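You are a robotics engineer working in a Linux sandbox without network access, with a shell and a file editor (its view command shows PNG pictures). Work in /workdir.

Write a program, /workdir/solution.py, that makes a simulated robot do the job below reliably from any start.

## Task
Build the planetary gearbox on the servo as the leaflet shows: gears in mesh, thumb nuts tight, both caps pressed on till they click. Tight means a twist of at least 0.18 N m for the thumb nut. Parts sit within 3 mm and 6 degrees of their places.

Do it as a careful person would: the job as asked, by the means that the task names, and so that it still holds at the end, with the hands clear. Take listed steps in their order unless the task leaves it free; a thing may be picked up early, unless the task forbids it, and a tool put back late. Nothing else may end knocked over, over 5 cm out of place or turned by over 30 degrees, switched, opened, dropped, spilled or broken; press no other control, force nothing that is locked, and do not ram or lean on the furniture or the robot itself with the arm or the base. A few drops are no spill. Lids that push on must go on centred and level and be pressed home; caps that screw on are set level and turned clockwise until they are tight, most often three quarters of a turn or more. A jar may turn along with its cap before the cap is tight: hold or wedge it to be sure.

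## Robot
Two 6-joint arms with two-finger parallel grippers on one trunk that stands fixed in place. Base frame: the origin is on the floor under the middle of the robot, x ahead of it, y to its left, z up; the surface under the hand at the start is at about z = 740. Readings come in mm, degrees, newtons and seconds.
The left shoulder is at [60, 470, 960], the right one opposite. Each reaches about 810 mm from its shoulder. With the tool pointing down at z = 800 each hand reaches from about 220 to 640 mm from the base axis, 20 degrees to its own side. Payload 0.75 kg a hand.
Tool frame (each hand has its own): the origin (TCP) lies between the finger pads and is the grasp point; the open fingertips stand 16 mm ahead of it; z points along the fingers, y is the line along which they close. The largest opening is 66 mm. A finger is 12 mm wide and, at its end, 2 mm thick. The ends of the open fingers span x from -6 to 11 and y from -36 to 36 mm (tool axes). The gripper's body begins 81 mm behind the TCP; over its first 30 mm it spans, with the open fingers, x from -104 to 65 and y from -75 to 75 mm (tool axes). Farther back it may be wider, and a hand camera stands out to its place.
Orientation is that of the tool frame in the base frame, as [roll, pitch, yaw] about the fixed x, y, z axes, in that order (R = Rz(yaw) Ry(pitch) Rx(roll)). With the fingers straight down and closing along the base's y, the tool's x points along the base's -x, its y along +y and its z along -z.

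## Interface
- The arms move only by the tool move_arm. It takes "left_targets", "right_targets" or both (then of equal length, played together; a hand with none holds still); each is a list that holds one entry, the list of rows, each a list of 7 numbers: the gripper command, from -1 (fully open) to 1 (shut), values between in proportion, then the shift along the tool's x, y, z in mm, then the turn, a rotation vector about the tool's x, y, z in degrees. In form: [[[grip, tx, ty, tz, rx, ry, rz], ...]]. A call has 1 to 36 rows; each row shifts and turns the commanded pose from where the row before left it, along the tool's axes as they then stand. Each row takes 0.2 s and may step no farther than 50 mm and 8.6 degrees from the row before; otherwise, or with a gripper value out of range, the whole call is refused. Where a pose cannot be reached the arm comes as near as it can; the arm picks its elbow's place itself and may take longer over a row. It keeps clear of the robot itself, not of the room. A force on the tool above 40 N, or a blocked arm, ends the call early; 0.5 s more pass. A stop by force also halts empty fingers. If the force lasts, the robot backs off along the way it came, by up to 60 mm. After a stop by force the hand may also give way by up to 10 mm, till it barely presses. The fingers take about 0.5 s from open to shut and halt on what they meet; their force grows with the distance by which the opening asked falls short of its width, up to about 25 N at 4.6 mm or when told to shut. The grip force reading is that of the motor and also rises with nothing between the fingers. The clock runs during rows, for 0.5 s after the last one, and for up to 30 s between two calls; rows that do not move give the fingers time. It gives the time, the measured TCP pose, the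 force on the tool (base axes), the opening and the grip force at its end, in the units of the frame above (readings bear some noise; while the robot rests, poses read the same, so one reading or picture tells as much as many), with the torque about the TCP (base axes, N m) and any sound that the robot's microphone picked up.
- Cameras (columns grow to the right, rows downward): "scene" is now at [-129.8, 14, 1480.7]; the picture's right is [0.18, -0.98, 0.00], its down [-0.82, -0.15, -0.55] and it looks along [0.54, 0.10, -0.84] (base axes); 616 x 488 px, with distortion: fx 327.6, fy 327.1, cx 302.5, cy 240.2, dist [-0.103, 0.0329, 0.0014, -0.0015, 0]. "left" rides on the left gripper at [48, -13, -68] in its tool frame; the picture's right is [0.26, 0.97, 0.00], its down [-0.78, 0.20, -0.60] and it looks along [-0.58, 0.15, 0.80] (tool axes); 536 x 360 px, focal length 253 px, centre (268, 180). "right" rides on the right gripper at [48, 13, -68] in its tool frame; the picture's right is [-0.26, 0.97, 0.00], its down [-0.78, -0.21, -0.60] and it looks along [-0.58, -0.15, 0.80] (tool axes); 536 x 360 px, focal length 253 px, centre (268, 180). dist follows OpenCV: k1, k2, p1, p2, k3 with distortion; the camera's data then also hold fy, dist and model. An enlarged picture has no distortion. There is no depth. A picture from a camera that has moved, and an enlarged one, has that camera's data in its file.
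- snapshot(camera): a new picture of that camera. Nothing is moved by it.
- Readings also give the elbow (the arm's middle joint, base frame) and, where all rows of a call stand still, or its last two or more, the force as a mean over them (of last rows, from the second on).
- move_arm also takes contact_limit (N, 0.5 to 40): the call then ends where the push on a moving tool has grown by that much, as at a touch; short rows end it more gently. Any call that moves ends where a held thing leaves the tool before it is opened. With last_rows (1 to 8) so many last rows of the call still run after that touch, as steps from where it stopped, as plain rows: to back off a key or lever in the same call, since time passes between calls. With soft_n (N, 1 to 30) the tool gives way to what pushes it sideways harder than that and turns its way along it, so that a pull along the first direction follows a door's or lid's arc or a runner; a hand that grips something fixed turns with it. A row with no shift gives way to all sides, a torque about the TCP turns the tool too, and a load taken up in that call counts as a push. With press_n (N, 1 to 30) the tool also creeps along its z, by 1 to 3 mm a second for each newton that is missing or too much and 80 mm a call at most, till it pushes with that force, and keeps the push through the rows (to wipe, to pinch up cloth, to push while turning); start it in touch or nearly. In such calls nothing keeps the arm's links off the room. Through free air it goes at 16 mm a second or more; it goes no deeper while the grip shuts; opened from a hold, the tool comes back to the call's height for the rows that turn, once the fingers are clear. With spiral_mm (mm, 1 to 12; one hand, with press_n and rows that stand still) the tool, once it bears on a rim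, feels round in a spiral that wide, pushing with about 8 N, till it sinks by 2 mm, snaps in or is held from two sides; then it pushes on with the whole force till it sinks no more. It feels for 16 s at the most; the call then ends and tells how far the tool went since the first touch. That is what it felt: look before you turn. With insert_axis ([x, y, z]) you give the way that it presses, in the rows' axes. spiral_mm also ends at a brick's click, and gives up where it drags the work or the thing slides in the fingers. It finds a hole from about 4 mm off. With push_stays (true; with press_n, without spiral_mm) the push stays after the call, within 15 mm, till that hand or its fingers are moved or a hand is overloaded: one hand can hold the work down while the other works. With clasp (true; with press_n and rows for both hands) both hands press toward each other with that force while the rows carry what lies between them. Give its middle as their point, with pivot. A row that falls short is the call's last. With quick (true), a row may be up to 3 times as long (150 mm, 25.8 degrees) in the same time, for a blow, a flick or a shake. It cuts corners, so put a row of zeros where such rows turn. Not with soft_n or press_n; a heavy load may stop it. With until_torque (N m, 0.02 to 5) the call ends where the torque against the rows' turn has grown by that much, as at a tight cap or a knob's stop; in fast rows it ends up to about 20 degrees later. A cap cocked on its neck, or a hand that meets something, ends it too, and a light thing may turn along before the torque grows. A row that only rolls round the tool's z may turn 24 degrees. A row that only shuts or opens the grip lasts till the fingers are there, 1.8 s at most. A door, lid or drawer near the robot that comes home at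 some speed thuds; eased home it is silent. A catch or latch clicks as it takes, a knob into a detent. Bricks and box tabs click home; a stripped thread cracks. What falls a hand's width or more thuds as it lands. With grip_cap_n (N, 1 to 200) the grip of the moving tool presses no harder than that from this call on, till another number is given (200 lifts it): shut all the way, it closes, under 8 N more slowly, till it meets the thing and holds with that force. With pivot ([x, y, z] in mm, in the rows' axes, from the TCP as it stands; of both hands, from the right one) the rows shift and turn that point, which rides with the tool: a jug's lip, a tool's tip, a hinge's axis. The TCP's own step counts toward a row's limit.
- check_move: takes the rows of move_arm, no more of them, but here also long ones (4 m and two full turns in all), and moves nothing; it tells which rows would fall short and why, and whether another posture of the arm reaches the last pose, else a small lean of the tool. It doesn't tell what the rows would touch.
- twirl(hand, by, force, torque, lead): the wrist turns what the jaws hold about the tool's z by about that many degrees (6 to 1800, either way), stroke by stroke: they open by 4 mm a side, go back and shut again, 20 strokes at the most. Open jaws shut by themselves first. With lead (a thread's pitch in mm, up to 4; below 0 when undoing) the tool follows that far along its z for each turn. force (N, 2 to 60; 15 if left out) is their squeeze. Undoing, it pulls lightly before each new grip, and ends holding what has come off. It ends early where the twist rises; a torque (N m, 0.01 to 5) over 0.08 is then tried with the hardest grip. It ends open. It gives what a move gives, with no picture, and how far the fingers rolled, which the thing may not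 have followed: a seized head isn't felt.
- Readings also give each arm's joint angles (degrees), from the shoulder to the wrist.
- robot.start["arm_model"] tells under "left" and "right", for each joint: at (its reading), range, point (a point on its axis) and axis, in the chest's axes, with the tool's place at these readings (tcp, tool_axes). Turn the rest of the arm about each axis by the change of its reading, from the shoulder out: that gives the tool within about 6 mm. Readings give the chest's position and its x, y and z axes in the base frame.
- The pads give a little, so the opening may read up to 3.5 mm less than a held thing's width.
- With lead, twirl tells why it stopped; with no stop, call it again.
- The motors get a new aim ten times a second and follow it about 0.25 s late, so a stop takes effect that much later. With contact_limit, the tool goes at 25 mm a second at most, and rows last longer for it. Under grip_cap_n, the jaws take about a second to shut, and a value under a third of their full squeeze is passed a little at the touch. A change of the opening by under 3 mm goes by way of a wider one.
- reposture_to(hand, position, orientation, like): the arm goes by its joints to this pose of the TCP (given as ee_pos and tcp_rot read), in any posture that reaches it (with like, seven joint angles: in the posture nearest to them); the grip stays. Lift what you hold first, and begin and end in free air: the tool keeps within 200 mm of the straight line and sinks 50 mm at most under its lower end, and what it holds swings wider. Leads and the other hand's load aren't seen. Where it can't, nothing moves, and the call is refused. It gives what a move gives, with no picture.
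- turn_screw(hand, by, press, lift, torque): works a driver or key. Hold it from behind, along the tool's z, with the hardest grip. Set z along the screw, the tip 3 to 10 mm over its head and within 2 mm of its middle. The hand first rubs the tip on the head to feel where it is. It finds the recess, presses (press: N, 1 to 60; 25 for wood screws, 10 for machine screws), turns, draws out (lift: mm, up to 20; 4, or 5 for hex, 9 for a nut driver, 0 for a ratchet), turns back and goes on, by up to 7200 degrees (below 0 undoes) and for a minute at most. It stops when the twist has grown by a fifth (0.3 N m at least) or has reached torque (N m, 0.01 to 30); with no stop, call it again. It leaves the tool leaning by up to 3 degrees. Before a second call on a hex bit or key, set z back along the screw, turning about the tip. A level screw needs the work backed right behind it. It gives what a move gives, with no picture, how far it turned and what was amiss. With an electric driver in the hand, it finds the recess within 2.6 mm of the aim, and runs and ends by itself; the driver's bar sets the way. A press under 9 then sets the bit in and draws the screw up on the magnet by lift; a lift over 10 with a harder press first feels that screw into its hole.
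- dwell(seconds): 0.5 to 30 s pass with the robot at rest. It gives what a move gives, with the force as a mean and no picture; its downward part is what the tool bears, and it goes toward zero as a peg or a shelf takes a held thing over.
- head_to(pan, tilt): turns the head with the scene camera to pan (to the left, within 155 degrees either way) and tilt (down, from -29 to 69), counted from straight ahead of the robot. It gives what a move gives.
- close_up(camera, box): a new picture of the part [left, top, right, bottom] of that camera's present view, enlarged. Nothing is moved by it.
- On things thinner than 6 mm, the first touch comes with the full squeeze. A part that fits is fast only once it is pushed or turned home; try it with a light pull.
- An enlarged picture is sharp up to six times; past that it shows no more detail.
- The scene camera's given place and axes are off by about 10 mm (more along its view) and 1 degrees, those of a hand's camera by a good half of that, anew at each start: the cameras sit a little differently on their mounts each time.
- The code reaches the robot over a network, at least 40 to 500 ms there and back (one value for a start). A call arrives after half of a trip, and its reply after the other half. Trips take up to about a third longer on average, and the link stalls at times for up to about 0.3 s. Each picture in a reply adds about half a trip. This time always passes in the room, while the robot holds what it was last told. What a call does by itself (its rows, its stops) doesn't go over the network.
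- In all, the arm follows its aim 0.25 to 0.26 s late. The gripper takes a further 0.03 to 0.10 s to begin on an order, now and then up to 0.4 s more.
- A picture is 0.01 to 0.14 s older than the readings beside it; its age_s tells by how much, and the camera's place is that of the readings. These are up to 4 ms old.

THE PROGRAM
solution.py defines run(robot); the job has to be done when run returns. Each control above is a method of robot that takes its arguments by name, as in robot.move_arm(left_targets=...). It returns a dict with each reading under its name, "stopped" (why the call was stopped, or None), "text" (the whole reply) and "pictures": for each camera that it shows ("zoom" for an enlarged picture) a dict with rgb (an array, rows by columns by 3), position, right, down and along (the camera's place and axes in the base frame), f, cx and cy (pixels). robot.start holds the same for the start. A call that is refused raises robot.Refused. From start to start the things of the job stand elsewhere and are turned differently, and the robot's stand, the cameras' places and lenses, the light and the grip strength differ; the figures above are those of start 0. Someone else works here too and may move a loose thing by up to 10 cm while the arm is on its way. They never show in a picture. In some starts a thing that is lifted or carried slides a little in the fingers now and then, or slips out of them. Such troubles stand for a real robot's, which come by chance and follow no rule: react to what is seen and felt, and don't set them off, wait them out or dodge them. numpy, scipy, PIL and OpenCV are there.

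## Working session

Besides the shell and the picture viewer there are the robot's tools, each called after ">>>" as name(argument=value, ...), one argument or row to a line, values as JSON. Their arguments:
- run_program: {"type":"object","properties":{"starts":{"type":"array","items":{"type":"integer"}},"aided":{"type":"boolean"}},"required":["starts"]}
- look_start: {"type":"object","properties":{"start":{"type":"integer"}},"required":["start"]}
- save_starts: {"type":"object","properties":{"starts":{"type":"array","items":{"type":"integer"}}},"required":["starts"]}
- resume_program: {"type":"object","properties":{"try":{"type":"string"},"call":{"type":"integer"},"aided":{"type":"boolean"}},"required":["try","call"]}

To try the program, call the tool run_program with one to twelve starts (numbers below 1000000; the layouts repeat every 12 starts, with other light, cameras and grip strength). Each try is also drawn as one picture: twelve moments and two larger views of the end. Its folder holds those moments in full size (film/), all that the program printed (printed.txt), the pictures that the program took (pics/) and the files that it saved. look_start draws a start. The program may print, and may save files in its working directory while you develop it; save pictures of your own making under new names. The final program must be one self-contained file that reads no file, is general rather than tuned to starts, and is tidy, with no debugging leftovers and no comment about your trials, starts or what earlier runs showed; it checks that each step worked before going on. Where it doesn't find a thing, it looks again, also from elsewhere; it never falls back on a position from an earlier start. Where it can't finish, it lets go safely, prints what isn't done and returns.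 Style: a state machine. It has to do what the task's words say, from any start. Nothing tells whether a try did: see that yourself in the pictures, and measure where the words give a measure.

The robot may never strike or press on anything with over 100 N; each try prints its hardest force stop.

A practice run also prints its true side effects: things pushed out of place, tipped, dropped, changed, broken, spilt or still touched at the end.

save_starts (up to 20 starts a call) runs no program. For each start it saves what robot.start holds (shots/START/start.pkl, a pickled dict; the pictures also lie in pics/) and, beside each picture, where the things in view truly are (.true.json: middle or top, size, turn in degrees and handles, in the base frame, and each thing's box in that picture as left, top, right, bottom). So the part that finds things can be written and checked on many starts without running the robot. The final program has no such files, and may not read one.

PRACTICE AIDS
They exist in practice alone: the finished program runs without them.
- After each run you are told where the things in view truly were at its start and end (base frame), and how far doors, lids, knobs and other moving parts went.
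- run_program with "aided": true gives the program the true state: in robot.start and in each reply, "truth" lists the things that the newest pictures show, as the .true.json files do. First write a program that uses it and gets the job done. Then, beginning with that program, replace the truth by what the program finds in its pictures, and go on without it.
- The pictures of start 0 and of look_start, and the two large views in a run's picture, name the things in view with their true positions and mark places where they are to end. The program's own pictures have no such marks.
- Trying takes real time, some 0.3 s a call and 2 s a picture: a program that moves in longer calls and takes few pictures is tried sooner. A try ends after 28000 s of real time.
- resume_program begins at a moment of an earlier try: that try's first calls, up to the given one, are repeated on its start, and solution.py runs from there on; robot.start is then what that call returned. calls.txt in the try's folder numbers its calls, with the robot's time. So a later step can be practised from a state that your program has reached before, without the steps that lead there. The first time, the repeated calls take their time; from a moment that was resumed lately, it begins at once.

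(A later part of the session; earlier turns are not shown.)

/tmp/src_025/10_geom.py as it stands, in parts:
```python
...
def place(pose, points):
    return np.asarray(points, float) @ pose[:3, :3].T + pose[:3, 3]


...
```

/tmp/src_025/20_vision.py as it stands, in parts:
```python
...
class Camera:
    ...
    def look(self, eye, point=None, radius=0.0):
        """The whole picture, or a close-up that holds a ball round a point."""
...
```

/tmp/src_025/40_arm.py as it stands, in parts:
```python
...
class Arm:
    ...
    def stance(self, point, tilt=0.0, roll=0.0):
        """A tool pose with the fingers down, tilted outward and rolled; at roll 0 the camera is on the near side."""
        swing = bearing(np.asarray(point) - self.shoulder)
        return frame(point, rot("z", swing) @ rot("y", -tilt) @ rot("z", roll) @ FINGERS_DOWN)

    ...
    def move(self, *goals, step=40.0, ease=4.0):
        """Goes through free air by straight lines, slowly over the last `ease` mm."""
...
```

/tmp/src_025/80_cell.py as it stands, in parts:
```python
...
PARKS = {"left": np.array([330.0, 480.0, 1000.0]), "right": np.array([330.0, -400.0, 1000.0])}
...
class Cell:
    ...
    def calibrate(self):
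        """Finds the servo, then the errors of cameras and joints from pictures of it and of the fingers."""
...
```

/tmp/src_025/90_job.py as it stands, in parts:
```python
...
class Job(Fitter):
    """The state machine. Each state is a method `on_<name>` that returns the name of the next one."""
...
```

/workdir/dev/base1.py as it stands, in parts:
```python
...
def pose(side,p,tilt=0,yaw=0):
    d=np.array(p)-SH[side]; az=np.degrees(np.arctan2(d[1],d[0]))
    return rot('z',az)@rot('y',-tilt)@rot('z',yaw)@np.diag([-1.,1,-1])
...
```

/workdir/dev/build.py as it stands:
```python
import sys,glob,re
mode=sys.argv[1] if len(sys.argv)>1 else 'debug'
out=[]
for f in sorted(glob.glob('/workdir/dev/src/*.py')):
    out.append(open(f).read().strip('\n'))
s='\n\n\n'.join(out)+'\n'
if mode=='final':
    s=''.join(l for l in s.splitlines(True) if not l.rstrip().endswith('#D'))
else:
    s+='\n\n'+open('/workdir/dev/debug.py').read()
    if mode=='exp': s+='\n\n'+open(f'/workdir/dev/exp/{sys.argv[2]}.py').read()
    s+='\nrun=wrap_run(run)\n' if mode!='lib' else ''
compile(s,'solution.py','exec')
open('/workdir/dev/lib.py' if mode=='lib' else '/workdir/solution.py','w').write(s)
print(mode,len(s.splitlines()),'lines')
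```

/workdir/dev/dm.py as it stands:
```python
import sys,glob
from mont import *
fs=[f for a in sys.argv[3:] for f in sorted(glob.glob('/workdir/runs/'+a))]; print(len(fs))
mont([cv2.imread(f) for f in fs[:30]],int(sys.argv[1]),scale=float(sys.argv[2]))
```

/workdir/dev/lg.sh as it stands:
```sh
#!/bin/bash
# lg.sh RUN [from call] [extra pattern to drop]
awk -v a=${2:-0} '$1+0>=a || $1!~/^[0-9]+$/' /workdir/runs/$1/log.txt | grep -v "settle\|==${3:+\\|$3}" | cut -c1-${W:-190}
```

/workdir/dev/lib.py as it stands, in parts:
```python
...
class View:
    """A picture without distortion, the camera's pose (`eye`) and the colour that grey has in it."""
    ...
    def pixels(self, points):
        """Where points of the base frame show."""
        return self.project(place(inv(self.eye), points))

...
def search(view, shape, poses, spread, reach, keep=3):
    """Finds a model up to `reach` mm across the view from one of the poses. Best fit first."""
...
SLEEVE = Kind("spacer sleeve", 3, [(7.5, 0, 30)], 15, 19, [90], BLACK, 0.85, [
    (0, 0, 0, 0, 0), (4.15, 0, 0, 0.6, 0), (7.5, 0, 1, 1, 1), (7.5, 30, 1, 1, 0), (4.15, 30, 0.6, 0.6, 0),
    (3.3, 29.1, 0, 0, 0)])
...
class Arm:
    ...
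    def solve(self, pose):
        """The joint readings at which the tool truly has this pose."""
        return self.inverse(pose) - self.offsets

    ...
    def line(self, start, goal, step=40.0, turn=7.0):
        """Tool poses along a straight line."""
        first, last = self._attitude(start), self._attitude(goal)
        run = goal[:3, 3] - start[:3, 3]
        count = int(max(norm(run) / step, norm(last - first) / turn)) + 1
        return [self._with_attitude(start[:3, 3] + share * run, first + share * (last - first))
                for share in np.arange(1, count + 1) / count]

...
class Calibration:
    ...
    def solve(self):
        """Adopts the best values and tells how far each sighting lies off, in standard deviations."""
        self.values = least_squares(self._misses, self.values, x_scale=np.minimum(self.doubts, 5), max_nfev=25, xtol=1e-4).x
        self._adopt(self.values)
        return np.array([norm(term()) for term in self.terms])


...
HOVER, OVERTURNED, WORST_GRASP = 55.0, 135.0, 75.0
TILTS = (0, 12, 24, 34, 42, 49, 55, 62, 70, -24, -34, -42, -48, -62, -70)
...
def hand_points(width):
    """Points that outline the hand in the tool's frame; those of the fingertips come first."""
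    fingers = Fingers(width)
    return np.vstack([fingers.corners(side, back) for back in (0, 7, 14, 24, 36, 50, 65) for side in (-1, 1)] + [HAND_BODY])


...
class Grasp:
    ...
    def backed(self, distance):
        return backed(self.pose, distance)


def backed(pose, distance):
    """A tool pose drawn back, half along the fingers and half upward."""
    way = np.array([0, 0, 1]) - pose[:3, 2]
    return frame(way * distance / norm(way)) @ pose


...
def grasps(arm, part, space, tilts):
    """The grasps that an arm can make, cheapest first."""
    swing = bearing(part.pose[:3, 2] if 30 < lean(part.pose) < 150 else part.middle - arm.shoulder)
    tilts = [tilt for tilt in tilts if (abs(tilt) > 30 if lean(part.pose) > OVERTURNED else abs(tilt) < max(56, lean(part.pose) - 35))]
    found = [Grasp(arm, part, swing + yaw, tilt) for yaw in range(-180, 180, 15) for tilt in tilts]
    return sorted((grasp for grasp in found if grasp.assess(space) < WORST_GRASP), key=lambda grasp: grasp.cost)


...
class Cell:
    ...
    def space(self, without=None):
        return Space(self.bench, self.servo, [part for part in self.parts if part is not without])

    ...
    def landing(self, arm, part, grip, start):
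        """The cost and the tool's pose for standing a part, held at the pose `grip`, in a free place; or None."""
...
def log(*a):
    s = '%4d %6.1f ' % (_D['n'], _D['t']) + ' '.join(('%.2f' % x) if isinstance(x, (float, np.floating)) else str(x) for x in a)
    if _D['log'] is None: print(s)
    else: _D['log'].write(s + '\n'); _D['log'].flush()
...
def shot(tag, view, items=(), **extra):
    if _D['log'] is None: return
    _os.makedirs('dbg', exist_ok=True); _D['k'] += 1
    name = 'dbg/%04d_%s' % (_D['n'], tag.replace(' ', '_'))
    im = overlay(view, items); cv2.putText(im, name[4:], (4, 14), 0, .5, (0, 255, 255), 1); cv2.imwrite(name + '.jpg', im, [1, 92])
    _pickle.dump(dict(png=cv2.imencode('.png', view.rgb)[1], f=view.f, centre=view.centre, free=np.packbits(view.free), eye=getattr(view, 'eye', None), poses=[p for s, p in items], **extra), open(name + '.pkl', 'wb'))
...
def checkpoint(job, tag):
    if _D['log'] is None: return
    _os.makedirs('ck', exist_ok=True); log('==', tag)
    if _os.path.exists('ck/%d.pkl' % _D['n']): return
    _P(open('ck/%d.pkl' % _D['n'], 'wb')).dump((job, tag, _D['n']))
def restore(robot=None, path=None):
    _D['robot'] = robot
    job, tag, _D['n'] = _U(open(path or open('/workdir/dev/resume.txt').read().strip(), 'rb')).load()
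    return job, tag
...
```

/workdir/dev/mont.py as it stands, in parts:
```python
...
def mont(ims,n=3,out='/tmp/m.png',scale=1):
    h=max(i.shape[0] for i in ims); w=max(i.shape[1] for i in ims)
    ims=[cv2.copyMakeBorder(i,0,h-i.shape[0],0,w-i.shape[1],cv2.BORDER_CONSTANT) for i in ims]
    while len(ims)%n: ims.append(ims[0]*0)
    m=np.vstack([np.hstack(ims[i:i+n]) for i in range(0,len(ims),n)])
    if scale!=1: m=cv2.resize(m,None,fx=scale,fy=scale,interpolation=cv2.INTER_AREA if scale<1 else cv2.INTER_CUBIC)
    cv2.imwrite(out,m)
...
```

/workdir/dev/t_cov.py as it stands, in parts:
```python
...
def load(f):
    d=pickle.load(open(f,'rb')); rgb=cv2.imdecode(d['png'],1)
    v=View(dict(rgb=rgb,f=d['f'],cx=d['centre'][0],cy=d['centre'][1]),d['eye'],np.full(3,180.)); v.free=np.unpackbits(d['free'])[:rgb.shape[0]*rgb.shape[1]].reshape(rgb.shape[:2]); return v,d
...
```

View /tmp/m.png

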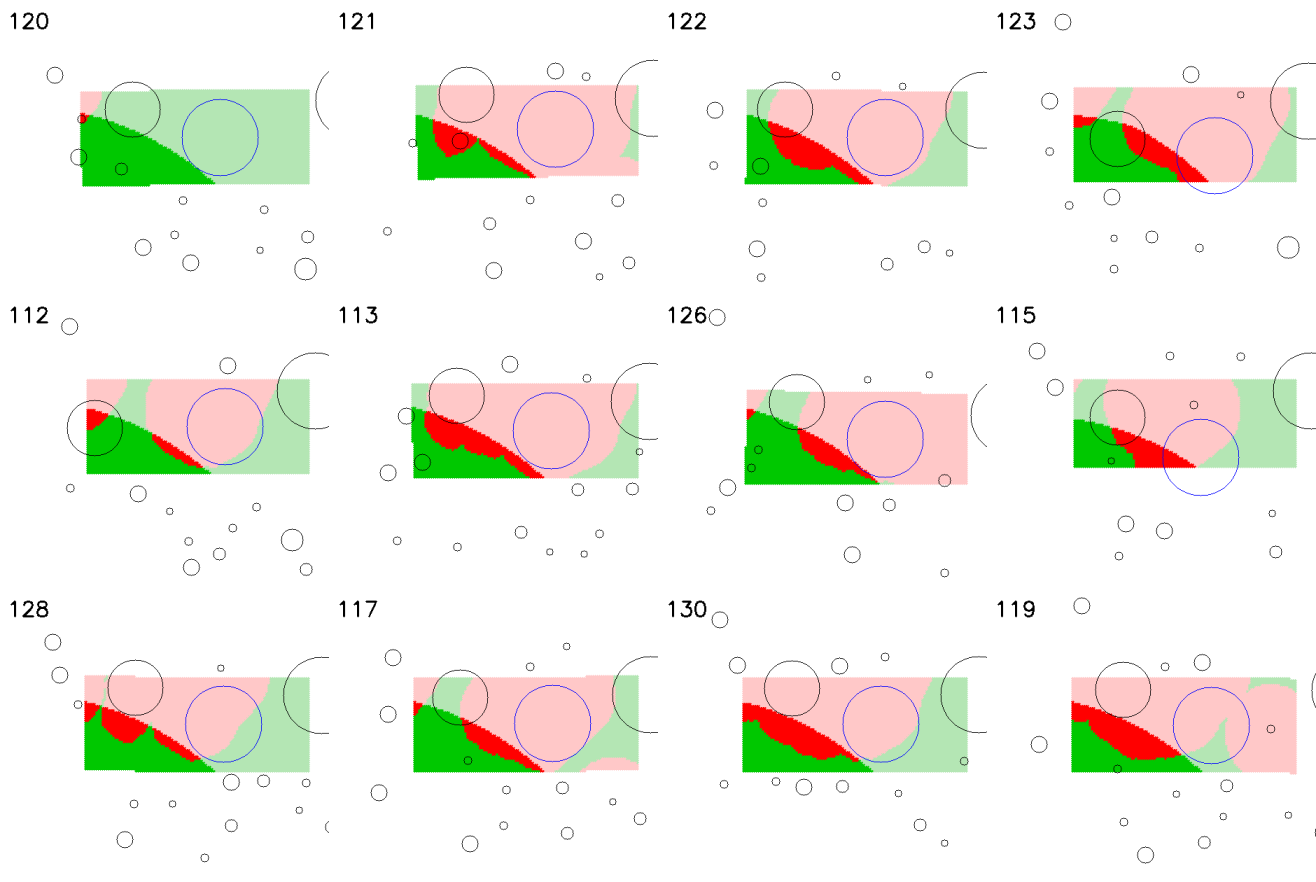

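```bash
cd /workdir/dev; grep -h -c "gripped" ../runs/025*/log.txt ../runs/021*/log.txt | tr '\n' ' '; echo; grep "left the tool" ../runs/*/log.txt | cut -c1-170; python3 - <<'E'
import glob,re,numpy as np
for f in sorted(glob.glob('/workdir/runs/02[15]*/log.txt')):
    for l in open(f):
        m=re.search(r'load (\S+) (\S+) shift \[(.*?)\]',l)
        if m:
            v=np.array(m[3].split(),float)
            if np.abs(v[:3]).max()>2.5 or np.abs(v[3:5]).max()>4: print(f.split('/')[3],l.strip()[:150])
E
python3 - <<'E'
from lib import *
c,_=restore(None,'/workdir/runs/025_start128/ck/424.pkl')
p=[p for p in c.parts if p.kind is SLEEVE][0]; print(p.pose.round(1),c.bench.top); sp=c.space(p)
for a in c.arms:
    gs=grasps(a,p,sp,TILTS); print(a.side,[(round(g.yaw),g.tilt,round(g.cost,1)) for g in gs[:8]])
    for g in gs[:3]: print('  ',g.pose[:3,3].round(),a.solve(g.pose).round(),c.landing(a,p,inv(g.pose)@p.pose,g.backed(HOVER)))
E
python3 dm.py 3 0.8 '025_start119/dbg/022[25]_part.jpg' '025_start128/dbg/038[27]_part.jpg' '025_start122/dbg/0397_part.jpg' '025_start112/dbg/0080_part.jpg'
```

```text
7 4 6 16 9 23 23 13 14 27 17 6 24 24 5 23 
../runs/018_start0/log.txt: 554  988.8   >> move_arm stopped in row 18 (left hand): the held thing left the tool; the commanded pose is now the measured one
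../runs/021_start12/log.txt: 429  709.1   >> move_arm stopped in row 8 (right hand): the held thing left the tool; the commanded pose is now the measured one
../runs/025_start121/log.txt: 598 1127.6   >> move_arm heard: thud | stopped in row 10 (left hand): the held thing left the tool; the commanded pose is now the measured o
../runs/025_start126/log.txt: 798 1426.5   >> move_arm stopped in row 4 (left hand): the held thing left the tool; the commanded pose is now the measured one
../runs/025_start128/log.txt: 366  668.0   >> move_arm stopped in row 9 (left hand): the held thing left the tool; the commanded pose is now the measured one
021_start12 247  409.1 load 0.64 0.73 shift [-0.12  0.05  4.68 -0.36 -1.02  0.02] pose [ 0.02 -0.01 -1.    0.96  0.16 34.59]
021_start20 60   93.1 load 0.76 0.57 shift [-1.15  0.25 -2.79  0.02 -0.22  0.7 ] pose [-0.   -0.   -1.    3.09  0.3  33.42]
021_start20 287  498.8 load 0.70 0.69 shift [ 1.21  0.11 -2.88 -0.33 -1.63 -1.07] pose [ 0.43 -0.02 -0.9  -5.22  0.33 28.3 ]
021_start20 442  759.0 load 0.71 0.61 shift [-2.6   0.49  2.42  0.31  1.65  0.46] pose [-0.02  0.01 -1.   -0.75  0.37 37.66]
025_start121 190  345.9 load 0.69 0.46 shift [-1.61  0.12 -2.51 -0.62 -0.53  0.23] pose [ 0.01 -0.01 -1.    0.59  0.29 23.71]
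025_start121 289  536.9 load 0.65 0.69 shift [-0.05  0.07  3.42 -0.28 -0.53  0.04] pose [ 0.01 -0.01 -1.    1.24  0.18 38.35]
[[ -1.    0.2  -0.1 373.4]
 [ -0.1  -0.    1.   -1.2]
 [  0.2   1.    0.  741.9]
 [  0.    0.    0.    1. ]] 745.3476852558455
left []
right []
6
```

View /tmp/m.png

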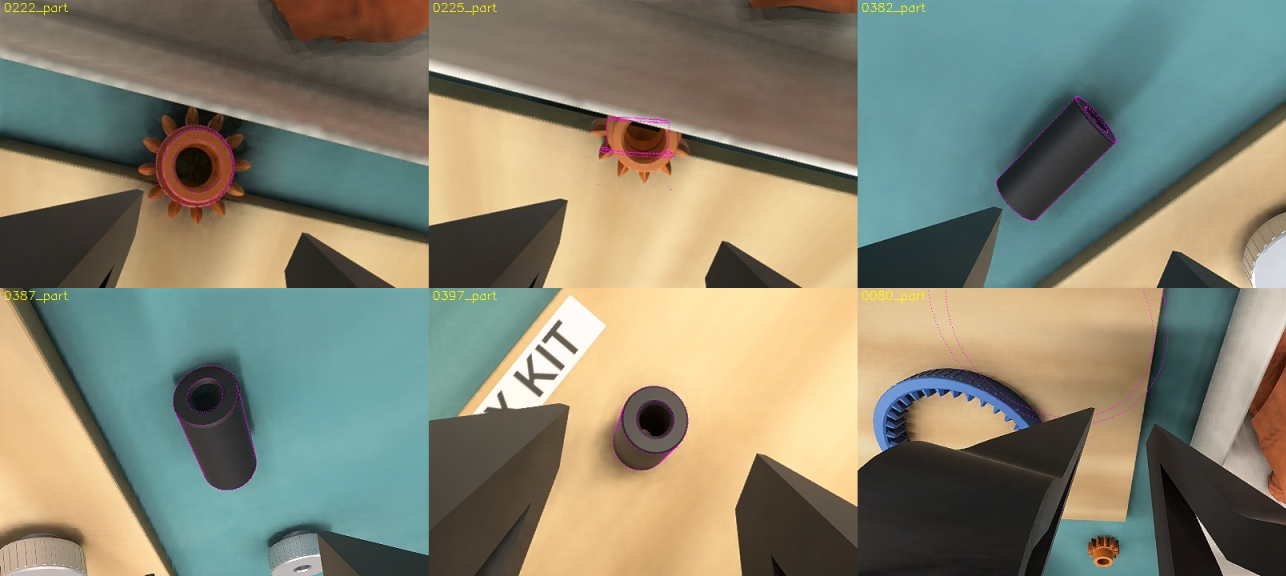

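```bash
cd /workdir/dev; cat > exp/hand.py <<'E'
def run(robot):
    job = Job(robot); job.calibrate(); checkpoint(job, 'hand'); arm = job.left
    for point, tilt, roll in [((420, 100, 950), 0, r) for r in (-160, -120, -75, -30, 15, 60, 105, 150)] + [((420, 60, 950), 55, r) for r in (150, 105, 60, 15, -30, -75, -120, -160)]:
        arm.move(arm.stance(np.array(point, float), tilt, roll))
        view = job.scene.look(job.eye, place(arm.tool, (0, 0, -90)), 135)
        shot('hand', view, tool=arm.tool, joints=arm.joints + arm.offsets, mount=arm.mount)
    arm.move(arm.stance(PARKS['left']))
E
python3 build.py exp hand; W=200 ./lg.sh 025_start126 790 | head -12
```

```text
exp 2060 lines
 790 1414.0 nut 78.50 0.66 [ 0.72  0.64 -0.38] [('gearbox s', [482.0, 175.0, 794.0], 0, -95.0)] [('thumb nut', [509.0, 117.0, 834.0], 0, 13.0)]
 798 1426.5   >> move_arm stopped in row 4 (left hand): the held thing left the tool; the commanded pose is now the measured one
 798 1426.5 tighten [ 0.18  0.04 -0.04] [-1.7  1.3 -0.5] 0.00
 802 1431.3 servo 0.47 0.69 shift [ 7.05  1.5   0.5   0.24 -0.07  3.85]
 803 1431.3 seated thumb nut 0.68 114.58 0.64 [-0.15  0.1  -2.74] 0.36
 803 1431.3 [('gearbox s', [486.0, 174.0, 794.0], 0, -91.0)] [('thumb nut', [422.0, 175.0, 834.0], 0, 56.0), ('thumb nut', [517.0, 118.0, 834.0], 0, 17.0)]
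 806 1439.3 servo 0.56 0.72 shift [ 0.19 -0.61  0.03 -0.02  0.41 -0.08]
 811 1452.3 brace [ 399.68 -103.37  757.03] [ 401.65 -100.63  762.46] [-6.5 -7.1 16.8]
 815 1463.0 drag [ 32.43 -53.84   0.  ] [ 34.49 -57.26   0.  ] [ 40.52 -38.71  -0.  ] [-10.2  11.5   3.8]
 816 1465.0 drag [ 32.43 -53.84   0.  ] [ 27.89 -69.61   0.  ] [ 42.09 -44.    -0.  ] [-6.  11.2  2.2]
 817 1466.9 drag [ 32.43 -53.84   0.  ] [ 18.08 -79.6    0.  ] [ 41.17 -48.42   0.  ] [ 9.3  1.7 -5.3]
 817 1466.9 shifted [ 32.43 -53.84   0.  ] [ 41.17 -48.42   0.  ] [ 9.3  1.7 -5.3] [('gearbox s', [527.0, 128.0, 794.0], 1, -90.0)] [('ring gear', [528.0, 128.0, 802.0], 1, -132.0)]
```

>>> run_program(
  starts=[119],
)

```text
start 119: the program ran to its end; ended at 96 s after 59 calls; force stops 0; side effects: none; picture: runs/026_start119/film.png
truly, at the start (base frame, mm): gearbox servo middle [540.0, 120.0, 794.0], turned -90.0 degrees; ring gear middle [608.0, 288.0, 758.0], turned -90.0 degrees; flanged bush middle [533.0, 6.0, 760.0], turned 17.0 degrees; planet gear middle [292.0, 244.0, 751.0], turned 129.0 degrees; flanged bush middle [355.0, 285.0, 751.0], turned -116.0 degrees; planet gear middle [498.0, 444.0, 757.0], turned -113.0 degrees; flanged bush middle [456.0, 298.0, 760.0], turned -49.0 degrees; planet gear middle [770.0, 369.0, 751.0], turned 88.0 degrees; sun gear middle [661.0, 137.0, 764.0], turned 79.0 degrees; spacer sleeve middle [370.0, -27.0, 755.0], turned -71.0 degrees; spacer sleeve middle [409.0, 185.0, 764.0], turned -11.0 degrees; spacer sleeve middle [366.0, 95.0, 755.0], turned 148.0 degrees; gearbox cover middle [607.0, -144.0, 760.0], turned 175.0 degrees; magnet cap middle [652.0, 208.0, 756.0], turned 45.0 degrees; thumb nut middle [481.0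, -186.0, 756.0], turned 146.0 degrees; thumb nut middle [426.0, 90.0, 756.0], turned 144.0 degrees
truly, at the end (base frame, mm): gearbox servo middle [540.0, 120.0, 794.0], turned -90.0 degrees; ring gear middle [608.0, 288.0, 758.0], turned -90.0 degrees; flanged bush middle [533.0, 6.0, 760.0], turned 17.0 degrees; planet gear middle [292.0, 244.0, 751.0], turned 129.0 degrees; flanged bush middle [355.0, 285.0, 751.0], turned -116.0 degrees; planet gear middle [498.0, 444.0, 757.0], turned -113.0 degrees; flanged bush middle [456.0, 298.0, 760.0], turned -49.0 degrees; planet gear middle [770.0, 369.0, 751.0], turned 88.0 degrees; sun gear middle [661.0, 137.0, 764.0], turned 79.0 degrees; spacer sleeve middle [370.0, -27.0, 755.0], turned -71.0 degrees; spacer sleeve middle [409.0, 185.0, 764.0], turned -11.0 degrees; spacer sleeve middle [366.0, 95.0, 755.0], turned 148.0 degrees; gearbox cover middle [607.0, -144.0, 760.0], turned 175.0 degrees; magnet cap middle [652.0, 208.0, 756.0], turned 45.0 degrees; thumb nut middle [481.0, -186.0, 756.0], turned 146.0 degrees; thumb nut middle [426.0, 90.0, 756.0], turned 144.0 degrees
Traceback (most recent call last):
  File "solution.py", line 2045, in outer
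    try: inner(_Spy(robot))
         ~~~~~^^^^^^^^^^^^^
  File "solution.py", line 2055, in run
    arm.move(arm.stance(np.array(point, float), tilt, roll))
    ~~~~~~~~^^^^^^^^^^^^^^^^^^^^^^^^^^^^^^^^^^^^^^^^^^^^^^^^
  File "solution.py", line 688, in move
    raise Trouble(f"the {self.side} arm cannot get there")
<run_path>.Trouble: the left arm cannot get there
```

```bash
cd /workdir/dev; cat > t_hand.py <<'E'
import glob,pickle
from lib import *
from mont import mont
def views():
    for f in sorted(glob.glob('/workdir/runs/026_start119/dbg/*_hand.pkl')):
        d=pickle.load(open(f,'rb')); rgb=cv2.imdecode(d['png'],1); v=View(dict(rgb=rgb,f=d['f'],cx=d['centre'][0],cy=d['centre'][1]),d['eye'],np.ones(3)); yield v,d
if __name__=='__main__':
  ims=[]
  for v,d in views():
    im=(255*(v.rgb[:,:,::-1]/255.)**.55).astype('u1').copy()
    for u in v.pixels(place(d['tool'],hand_points(66))).round().astype(int): cv2.circle(im,tuple(u),2,(255,0,255),-1)
    o=v.pixels(place(d['tool'],[(0,0,0),(30,0,0),(0,30,0)])).round().astype(int); cv2.line(im,tuple(o[0]),tuple(o[1]),(0,0,255),2); cv2.line(im,tuple(o[0]),tuple(o[2]),(0,200,0),2)
    ims.append(im[:,60:-60]); print((inv(d['tool'])@d['eye'])[:3,2].round(2))
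  mont(ims,4,scale=.85)
E
python3 t_hand.py
```

```text
[ 0.53 -0.38  0.76]
[0.65 0.05 0.76]
[0.42 0.49 0.76]
[-0.05  0.65  0.76]
[-0.49  0.43  0.76]
[-0.65 -0.05  0.76]
[-0.42 -0.49  0.76]
[ 0.05 -0.65  0.76]
```

View /tmp/m.png

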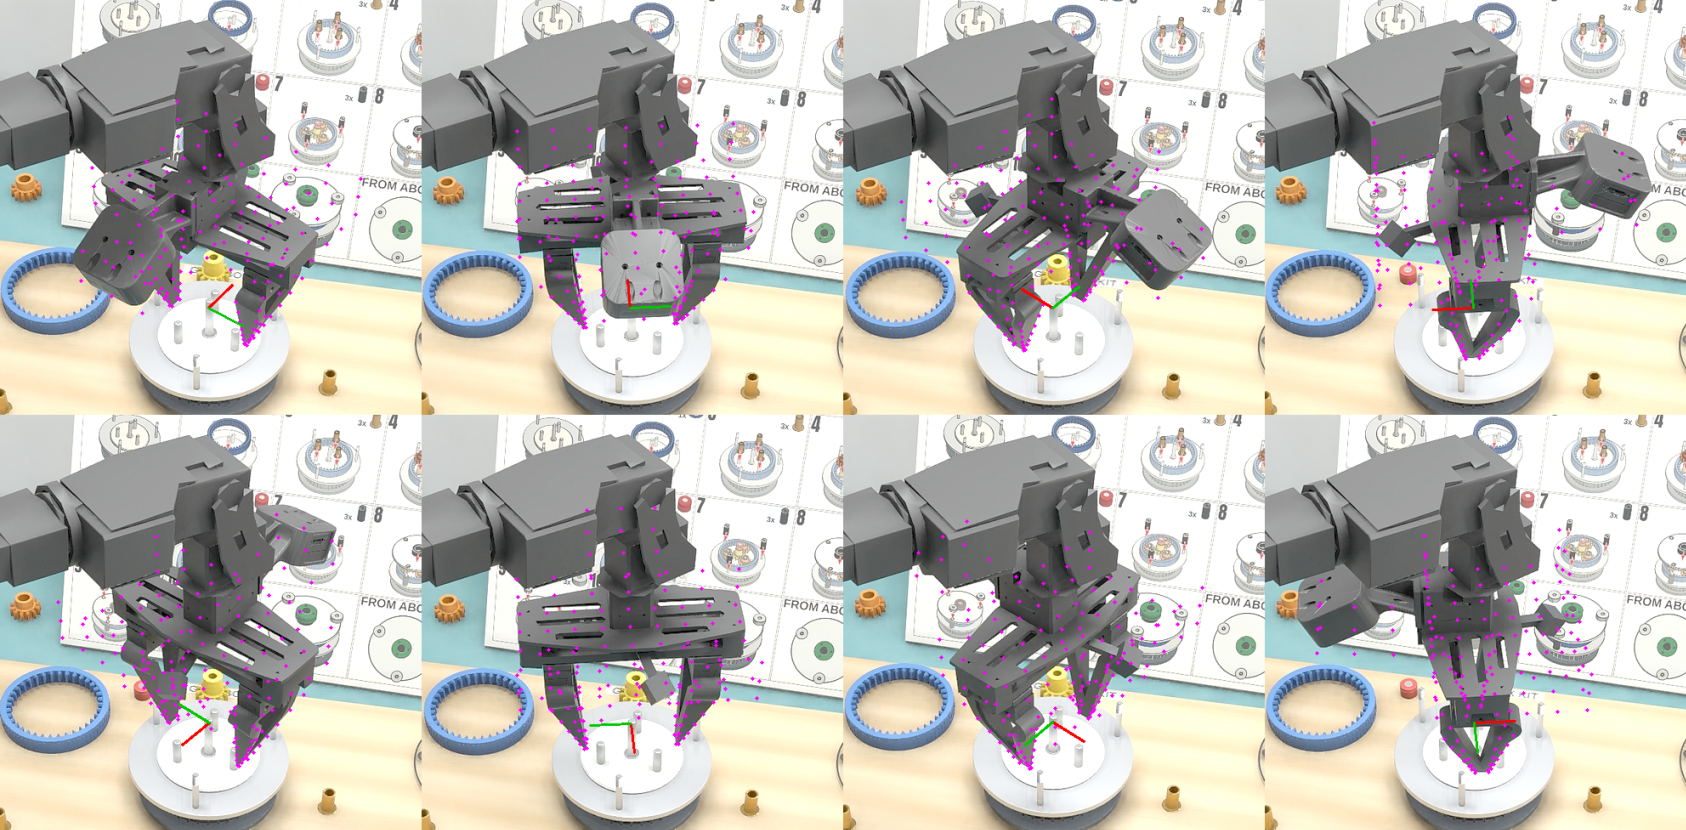

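```bash
cd /workdir/dev; for s in 120 121 122 123 112 113 126 115 128 117 130 119; do f=../runs/025_start$s/log.txt; echo "$s views $(grep ' view ' $f | awk '{printf "%s ",$4}') | $(grep calibration $f | sed 's/.*calibration //; s/\].*/]/' | tr -s ' ')"; done; for s in 120 121 122 123 112 113 126 115 128 117 130 119; do f=../runs/025_start$s/log.txt; echo "$s inspect z: $(grep ' inspect ' $f | awk '$0!~/lean [0-9][0-9]/{printf "%.0f ",$NF}') | put: $(grep 'put down' $f | tr -d '[]' | awk '{printf "%.0f ",$NF}')| seated z: $(grep ' seated ' $f | tr -d '[]'| awk '{printf "%.1f ",$(NF-1)}')"; done; grep calibration ../runs/025_start130/log.txt;  W=200 ./lg.sh 025_start130 158 "track\|survey" | head -16
```

```text
120 views 0.84 0.83 0.87 0.86 0.85 0.80 0.83 0.82 0.81 0.81 0.81 0.79  | [0.2 0.6 0.2 1.1 0.8 0.7 0.9 0.9 0.9 0.9 0.9 1.2 0.8 0.7 1.1]
121 views 0.82 0.78 0.85 0.83 0.76 0.79 0.78 0.78 0.80 0.79 0.81 0.82  | [0.3 0.8 0.5 0.6 1.2 1.3 1.2 0.9 0.9 1.1 0.8 1. 0.7 0.5 0.7]
122 views 0.82 0.85 0.81 0.84 0.78 0.84 0.74 0.81 0.81 0.82 0.81 0.82  | [0.7 0.5 1.2 0.5 0.9 1.6 0.4 0.8 0.5 1.1 1. 0.6 0.7 0.7 1. ]
123 views 0.79 0.77 0.84 0.82 0.84 0.79 0.78 0.87 0.86 0.85 0.83 0.83  | [0.4 0.4 0.5 1.2 1.7 0.5 0.7 0.9 0.9 1.2 1.2 0.5 0.6 0.9 1. ]
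112 views 0.84 0.89 0.87 0.85 0.79 0.85 0.81 0.83 0.81 0.83 0.82 0.81  | [0.9 0.5 0.6 0.7 0.9 0.5 0.7 2. 1.2 1.2 0.4 0.8 0.8 0.5 1.2]
113 views 0.82 0.82 0.88 0.81 0.86 0.80 0.84 0.81 0.80 0.77 0.81 0.80  | [0.6 0.3 0.5 0.5 0.6 0.8 1.9 0.5 0.7 1.2 1.2 0.7 1.6 0.8 1.3]
126 views 0.78 0.81 0.86 0.83 0.78 0.80 0.81 0.86 0.83 0.81 0.84 0.82  | [0.2 0.3 0.3 0.8 1.3 0.6 1. 0.9 0.8 1.3 0.6 0.4 0.7 0.6 0.6]
115 views 0.61 0.69 0.79 0.77 0.67 0.62 0.66 0.86 0.86 0.83 0.83 0.83  | [0.7 0.9 0.2 0.3 1. 2. 0.9 1.4 0.5 0.5 0.7 0.5 0.9 1. 0.5]
128 views 0.79 0.83 0.88 0.87 0.77 0.80 0.86 0.87 0.84 0.85 0.85 0.85  | [0.1 0.3 0.8 0.8 1.2 1. 1.1 0.8 1.1 0.8 0.7 0.5 0.5 0.5 0.6]
117 views 0.79 0.82 0.84 0.82 0.76 0.79 0.76 0.84 0.81 0.81 0.83 0.84  | [0.2 0.3 0.2 0.8 0.8 0.5 0.8 0.7 0.8 1.2 0.4 0.9 1.1 0.7 1.3]
130 views 0.46 0.44 0.59 0.48 0.60 0.53 0.38 0.78 0.78 0.77 0.81 0.79  | [0.4 0.7 0.4 0.9 0.6 0.7 0.8 1.2 1.1 0.9 0.9]
119 views 0.79 0.83 0.84 0.81 0.84 0.78 0.83 0.89 0.85 0.85 0.87 0.87  | [0.2 0.6 0.9 0.9 1.1 0.8 1.4 1.1 0.6 0.9 0.5 0.7 0.6 0.8 0.6]
120 inspect z: 1 -0 1 0 1 0 -7 1 -0 -6 -8 -9 -1 -9 -9 -9 -1 -8 -8 1 -1 -8 -8  | put: 4 9 5 6 6 4 | seated z: -0.4 0.8 0.0 0.1 0.8 0.6 0.8 0.5 1.2 0.5 -0.5 -0.5 -1.0 -1.3 -2.4 -0.0 -0.6 0.7 
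121 inspect z: 1 0 1 -8 -0 -0 2 -6 1 1 -7 -7 -9 -0 -9 -0 -9 1 -8 -8 -9 -10 1  | put: 9 4 5 3 4 4 | seated z: -0.5 0.5 0.7 0.0 -0.0 0.5 0.4 1.1 0.8 0.1 -0.5 -0.3 -0.7 -1.5 -1.8 -0.8 
122 inspect z: 1 1 -8 -7 2 -7 0 1 -9 -9 -10 -1 -8  | put: 4 9 | seated z: -0.8 1.3 -0.1 -0.1 0.3 0.5 1.0 0.8 -0.2 -0.5 0.2 
123 inspect z: 0 0 -8 -9 1 -9 1 1 -9 2 2 1 -9 -1 -9 -8  | put: 4 7 5 | seated z: -0.4 -0.3 -0.1 0.5 0.2 0.2 0.5 0.8 1.2 0.9 -0.0 -1.2 
112 inspect z: 2 -8 -9 -9 2 -7 2  | put: 5 | seated z: -0.2 -0.3 -0.3 0.0 0.3 0.3 
113 inspect z: 0 -8 -9 2 1  | put: 4 | seated z: -0.5 1.1 -0.0 
126 inspect z: 2 -1 0 0 -7 -8 2 -6 -9 0 -6 -0 -2 -0 -0 -9 -2 -1 -0 -7 1 -8 -8 0 1 -0 -9  | put: 8 1 8 9 6 8 8 4 4 | seated z: -0.1 1.3 -0.4 0.1 0.5 6.2 0.5 0.4 0.8 -0.4 -0.8 0.3 -1.1 -0.8 -1.6 -2.2 -2.7 -0.1 
115 inspect z: 0 -1 -0 -0 0 -1  | put: 3 6 2 | seated z: -1.0 -0.2 0.8 
128 inspect z: 2 -8 -0 -7 -8 0 -8 -6 0 -10 1 -7 -0 -8 -9 -2 -1 -9 -5 -8  | put: 8 9 5 6 4 | seated z: -0.1 -0.2 -0.2 0.7 0.1 0.1 0.5 0.7 -0.2 -0.9 -0.7 
117 inspect z: 1 0 1 -9 -8 0 1 1 2 2 -7 0 -9 -8 -10  | put: 12 10 9 4 2 | seated z: -0.4 0.1 0.5 0.6 0.5 0.6 0.9 1.1 0.1 -1.2 -1.4 
130 inspect z: 1 1 -11 1 1 -8 -1  | put: 12 26 4 | seated z: -3.3 -0.2 0.3 
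119 inspect z: 0 0 -9 1 -0 -8 -7 -9 1  | put: 6 1 4 | seated z: -0.4 0.4 -0.8 0.0 0.5 0.2 
  42   64.8 calibration [0.4 0.7 0.4 0.9 0.6 0.7 0.8 1.2 1.1 0.9 0.9] [-1.13  0.26  0.22  2.18  0.24  2.73  3.05 -2.59  5.6   0.22  0.42  0.39 -0.59  0.23  0.16  2.61 -0.93  0.46  1.93 -0.89 -3.22  0.49  0.14  0.2 ] [540.55 122.36 743.56]
 158  242.5 gripped 10.40 32.80 [ 0.96 -2.32  0.01 -0.13 -0.02 -0.12]
 162  248.9 load 0.80 0.26 shift [ 0.04  0.72 -0.65  0.31 -3.15  0.11] pose [  0.05   0.01  -1.     0.24 -47.83  21.01]
 163  248.9 servo 0.37 0.59 shift [-0.05  0.05  0.97  0.33  0.51  0.22]
 166  256.2 lower ring gear 41.84 0.00 foot [ 0.63 -0.02 43.36] lean 0.12 [-1.2  1.5  5.4] 10.40
 169  259.5 servo 0.63 0.48 shift [-0.48 -0.49  0.92  0.22 -0.42 -0.28]
 170  259.5 seated ring gear 0.55 37.27 0.89 [ 0.66  0.29 -3.32] 0.39
 170  259.5 [('gearbox s', [481.0, 170.0, 794.0], 0, -87.0)] [('ring gear', [476.0, 170.0, 804.0], 2, -95.0)]
 170  259.5 grasp left flanged bush [425.84 420.7  754.29] -7.70 0 0.17 line_up
 173  263.5 inspect flanged bush 0.63 moved [-1.51 -1.02  1.25] lean 0.53 z 0.98
 176  268.4 gripped 11.10 32.60 [-0.16 -0.2   0.51 -0.19 -0.19  0.32]
 180  278.1 load 0.69 0.51 shift [-0.15  0.35 -1.41 -0.49  0.05  0.41] pose [-0.   -0.01 -1.    1.6   0.48 24.07]
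 181  278.1 servo 0.54 0.56 shift [ 0.35  0.11  1.34  0.06 -0.27  0.06]
 185  284.4 lower flanged bush 68.10 0.00 foot [ 0.74  0.6  67.37] lean 0.38 [-0.5 -1.1  0.9] 11.10
 186  286.4 lower flanged bush 58.37 0.00 foot [ 0.08  0.41 58.33] lean 0.15 [-0.9 -0.3  1.3] 11.10
 187  288.4 lower flanged bush 49.33 0.00 foot [ 0.42  0.5  49.47] lean 0.18 [-0.8  0.3  1.4] 11.10
 188  289.9 lower flanged bush 44.50 0.00 foot [-0.17  0.19 47.47] lean 0.11 [-1.6  1.3 12.6] 11.10
```

```bash
cd /workdir/dev; python3 dm.py 3 1 '025_start130/dbg/0162_load.jpg' '025_start130/dbg/0163_servo.jpg' '025_start130/dbg/0170_seated.jpg' '025_start130/dbg/0124_load.jpg' '025_start130/dbg/0169_servo.jpg' '025_start130/dbg/0181_servo.jpg'; grep "lower ring" ../runs/025*/log.txt | cut -c13-150 | grep -v start130; grep "seated ring" ../runs/025*/log.txt | cut -c13-150
```

```text
6
start112/log.txt: 107  202.2 lower ring gear 42.14 0.00 foot [ 0.53  0.11 43.8 ] lean 0.27 [-0.2 -0.8  9.2] 10.60
start113/log.txt:  96  153.4 lower ring gear 41.28 0.00 foot [ 0.19  0.82 43.2 ] lean 0.03 [-4.4  1.1  7. ] 10.10
start115/log.txt:  97  166.9 lower ring gear 42.87 0.00 foot [ 0.19  0.39 43.4 ] lean 0.16 [ 0.4 -0.7  5.8] 10.20
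start117/log.txt: 120  202.1 lower ring gear 42.96 0.00 foot [-0.26 -0.9  43.67] lean 0.23 [-0.5  0.5  6.7] 10.50
start119/log.txt: 108  170.3 lower ring gear 41.49 0.00 foot [ 0.09  0.57 43.57] lean 0.10 [-1.   1.3  6.1] 10.40
start120/log.txt: 107  187.6 lower ring gear 42.67 0.00 foot [-0.26 -0.05 43.56] lean 0.19 [-0.8  1.2  5.4] 10.10
start121/log.txt: 108  201.4 lower ring gear 42.42 0.00 foot [-0.28 -0.6  44.93] lean 0.21 [-1.2  0.7  9.4] 10.10
start122/log.txt:  98  166.0 lower ring gear 41.26 0.00 foot [ 0.31  0.88 42.9 ] lean 0.18 [-0.9  0.1  6.1] 10.20
start123/log.txt:  94  161.2 lower ring gear 43.81 0.00 foot [-0.26  0.24 44.22] lean 0.20 [ 0.4 -0.6  4.9] 10.10
start126/log.txt: 110  193.5 lower ring gear 40.76 0.00 foot [ 0.05 -0.18 42.01] lean 0.33 [1.1 0.6 3.6] 10.70
start128/log.txt: 125  221.7 lower ring gear 45.53 0.00 foot [ 0.46  0.49 44.67] lean 0.07 [ 1.1 -0.2  1.2] 10.80
start128/log.txt: 126  223.5 lower ring gear 40.50 0.00 foot [ 0.77  0.17 43.64] lean 0.19 [-1.6  0.4 11.7] 10.80
start112/log.txt: 111  207.1 seated ring gear 0.83 81.78 1.00 [-0.42 -0.14 -0.17] 0.10
start113/log.txt: 100  157.8 seated ring gear 0.90 59.75 1.00 [-0.09  0.56 -0.5 ] 0.16
start115/log.txt: 101  170.1 seated ring gear 0.93 59.69 1.00 [-0.03  0.11 -0.98] 0.03
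start117/log.txt: 124  206.7 seated ring gear 0.89 70.73 1.00 [ 0.05 -0.01 -0.4 ] 0.05
start119/log.txt: 112  173.2 seated ring gear 0.89 82.33 1.00 [-0.01  0.43 -0.42] 0.10
start120/log.txt: 111  191.1 seated ring gear 0.86 79.23 1.00 [ 0.01  0.12 -0.4 ] 0.14
start121/log.txt: 112  205.3 seated ring gear 0.82 67.77 1.00 [ 0.23 -0.46 -0.52] 0.42
start122/log.txt: 102  169.2 seated ring gear 0.90 57.02 1.00 [-0.02  0.46 -0.85] 0.11
start123/log.txt:  98  164.8 seated ring gear 0.87 107.08 1.00 [-0.01  0.4  -0.44] 0.33
start126/log.txt: 114  197.2 seated ring gear 0.86 77.40 1.00 [-0.59  0.16 -0.06] 0.16
start128/log.txt: 130  227.1 seated ring gear 0.88 87.17 1.00 [ 0.22  0.25 -0.14] 0.26
start130/log.txt: 170  259.5 seated ring gear 0.55 37.27 0.89 [ 0.66  0.29 -3.32] 0.39
```

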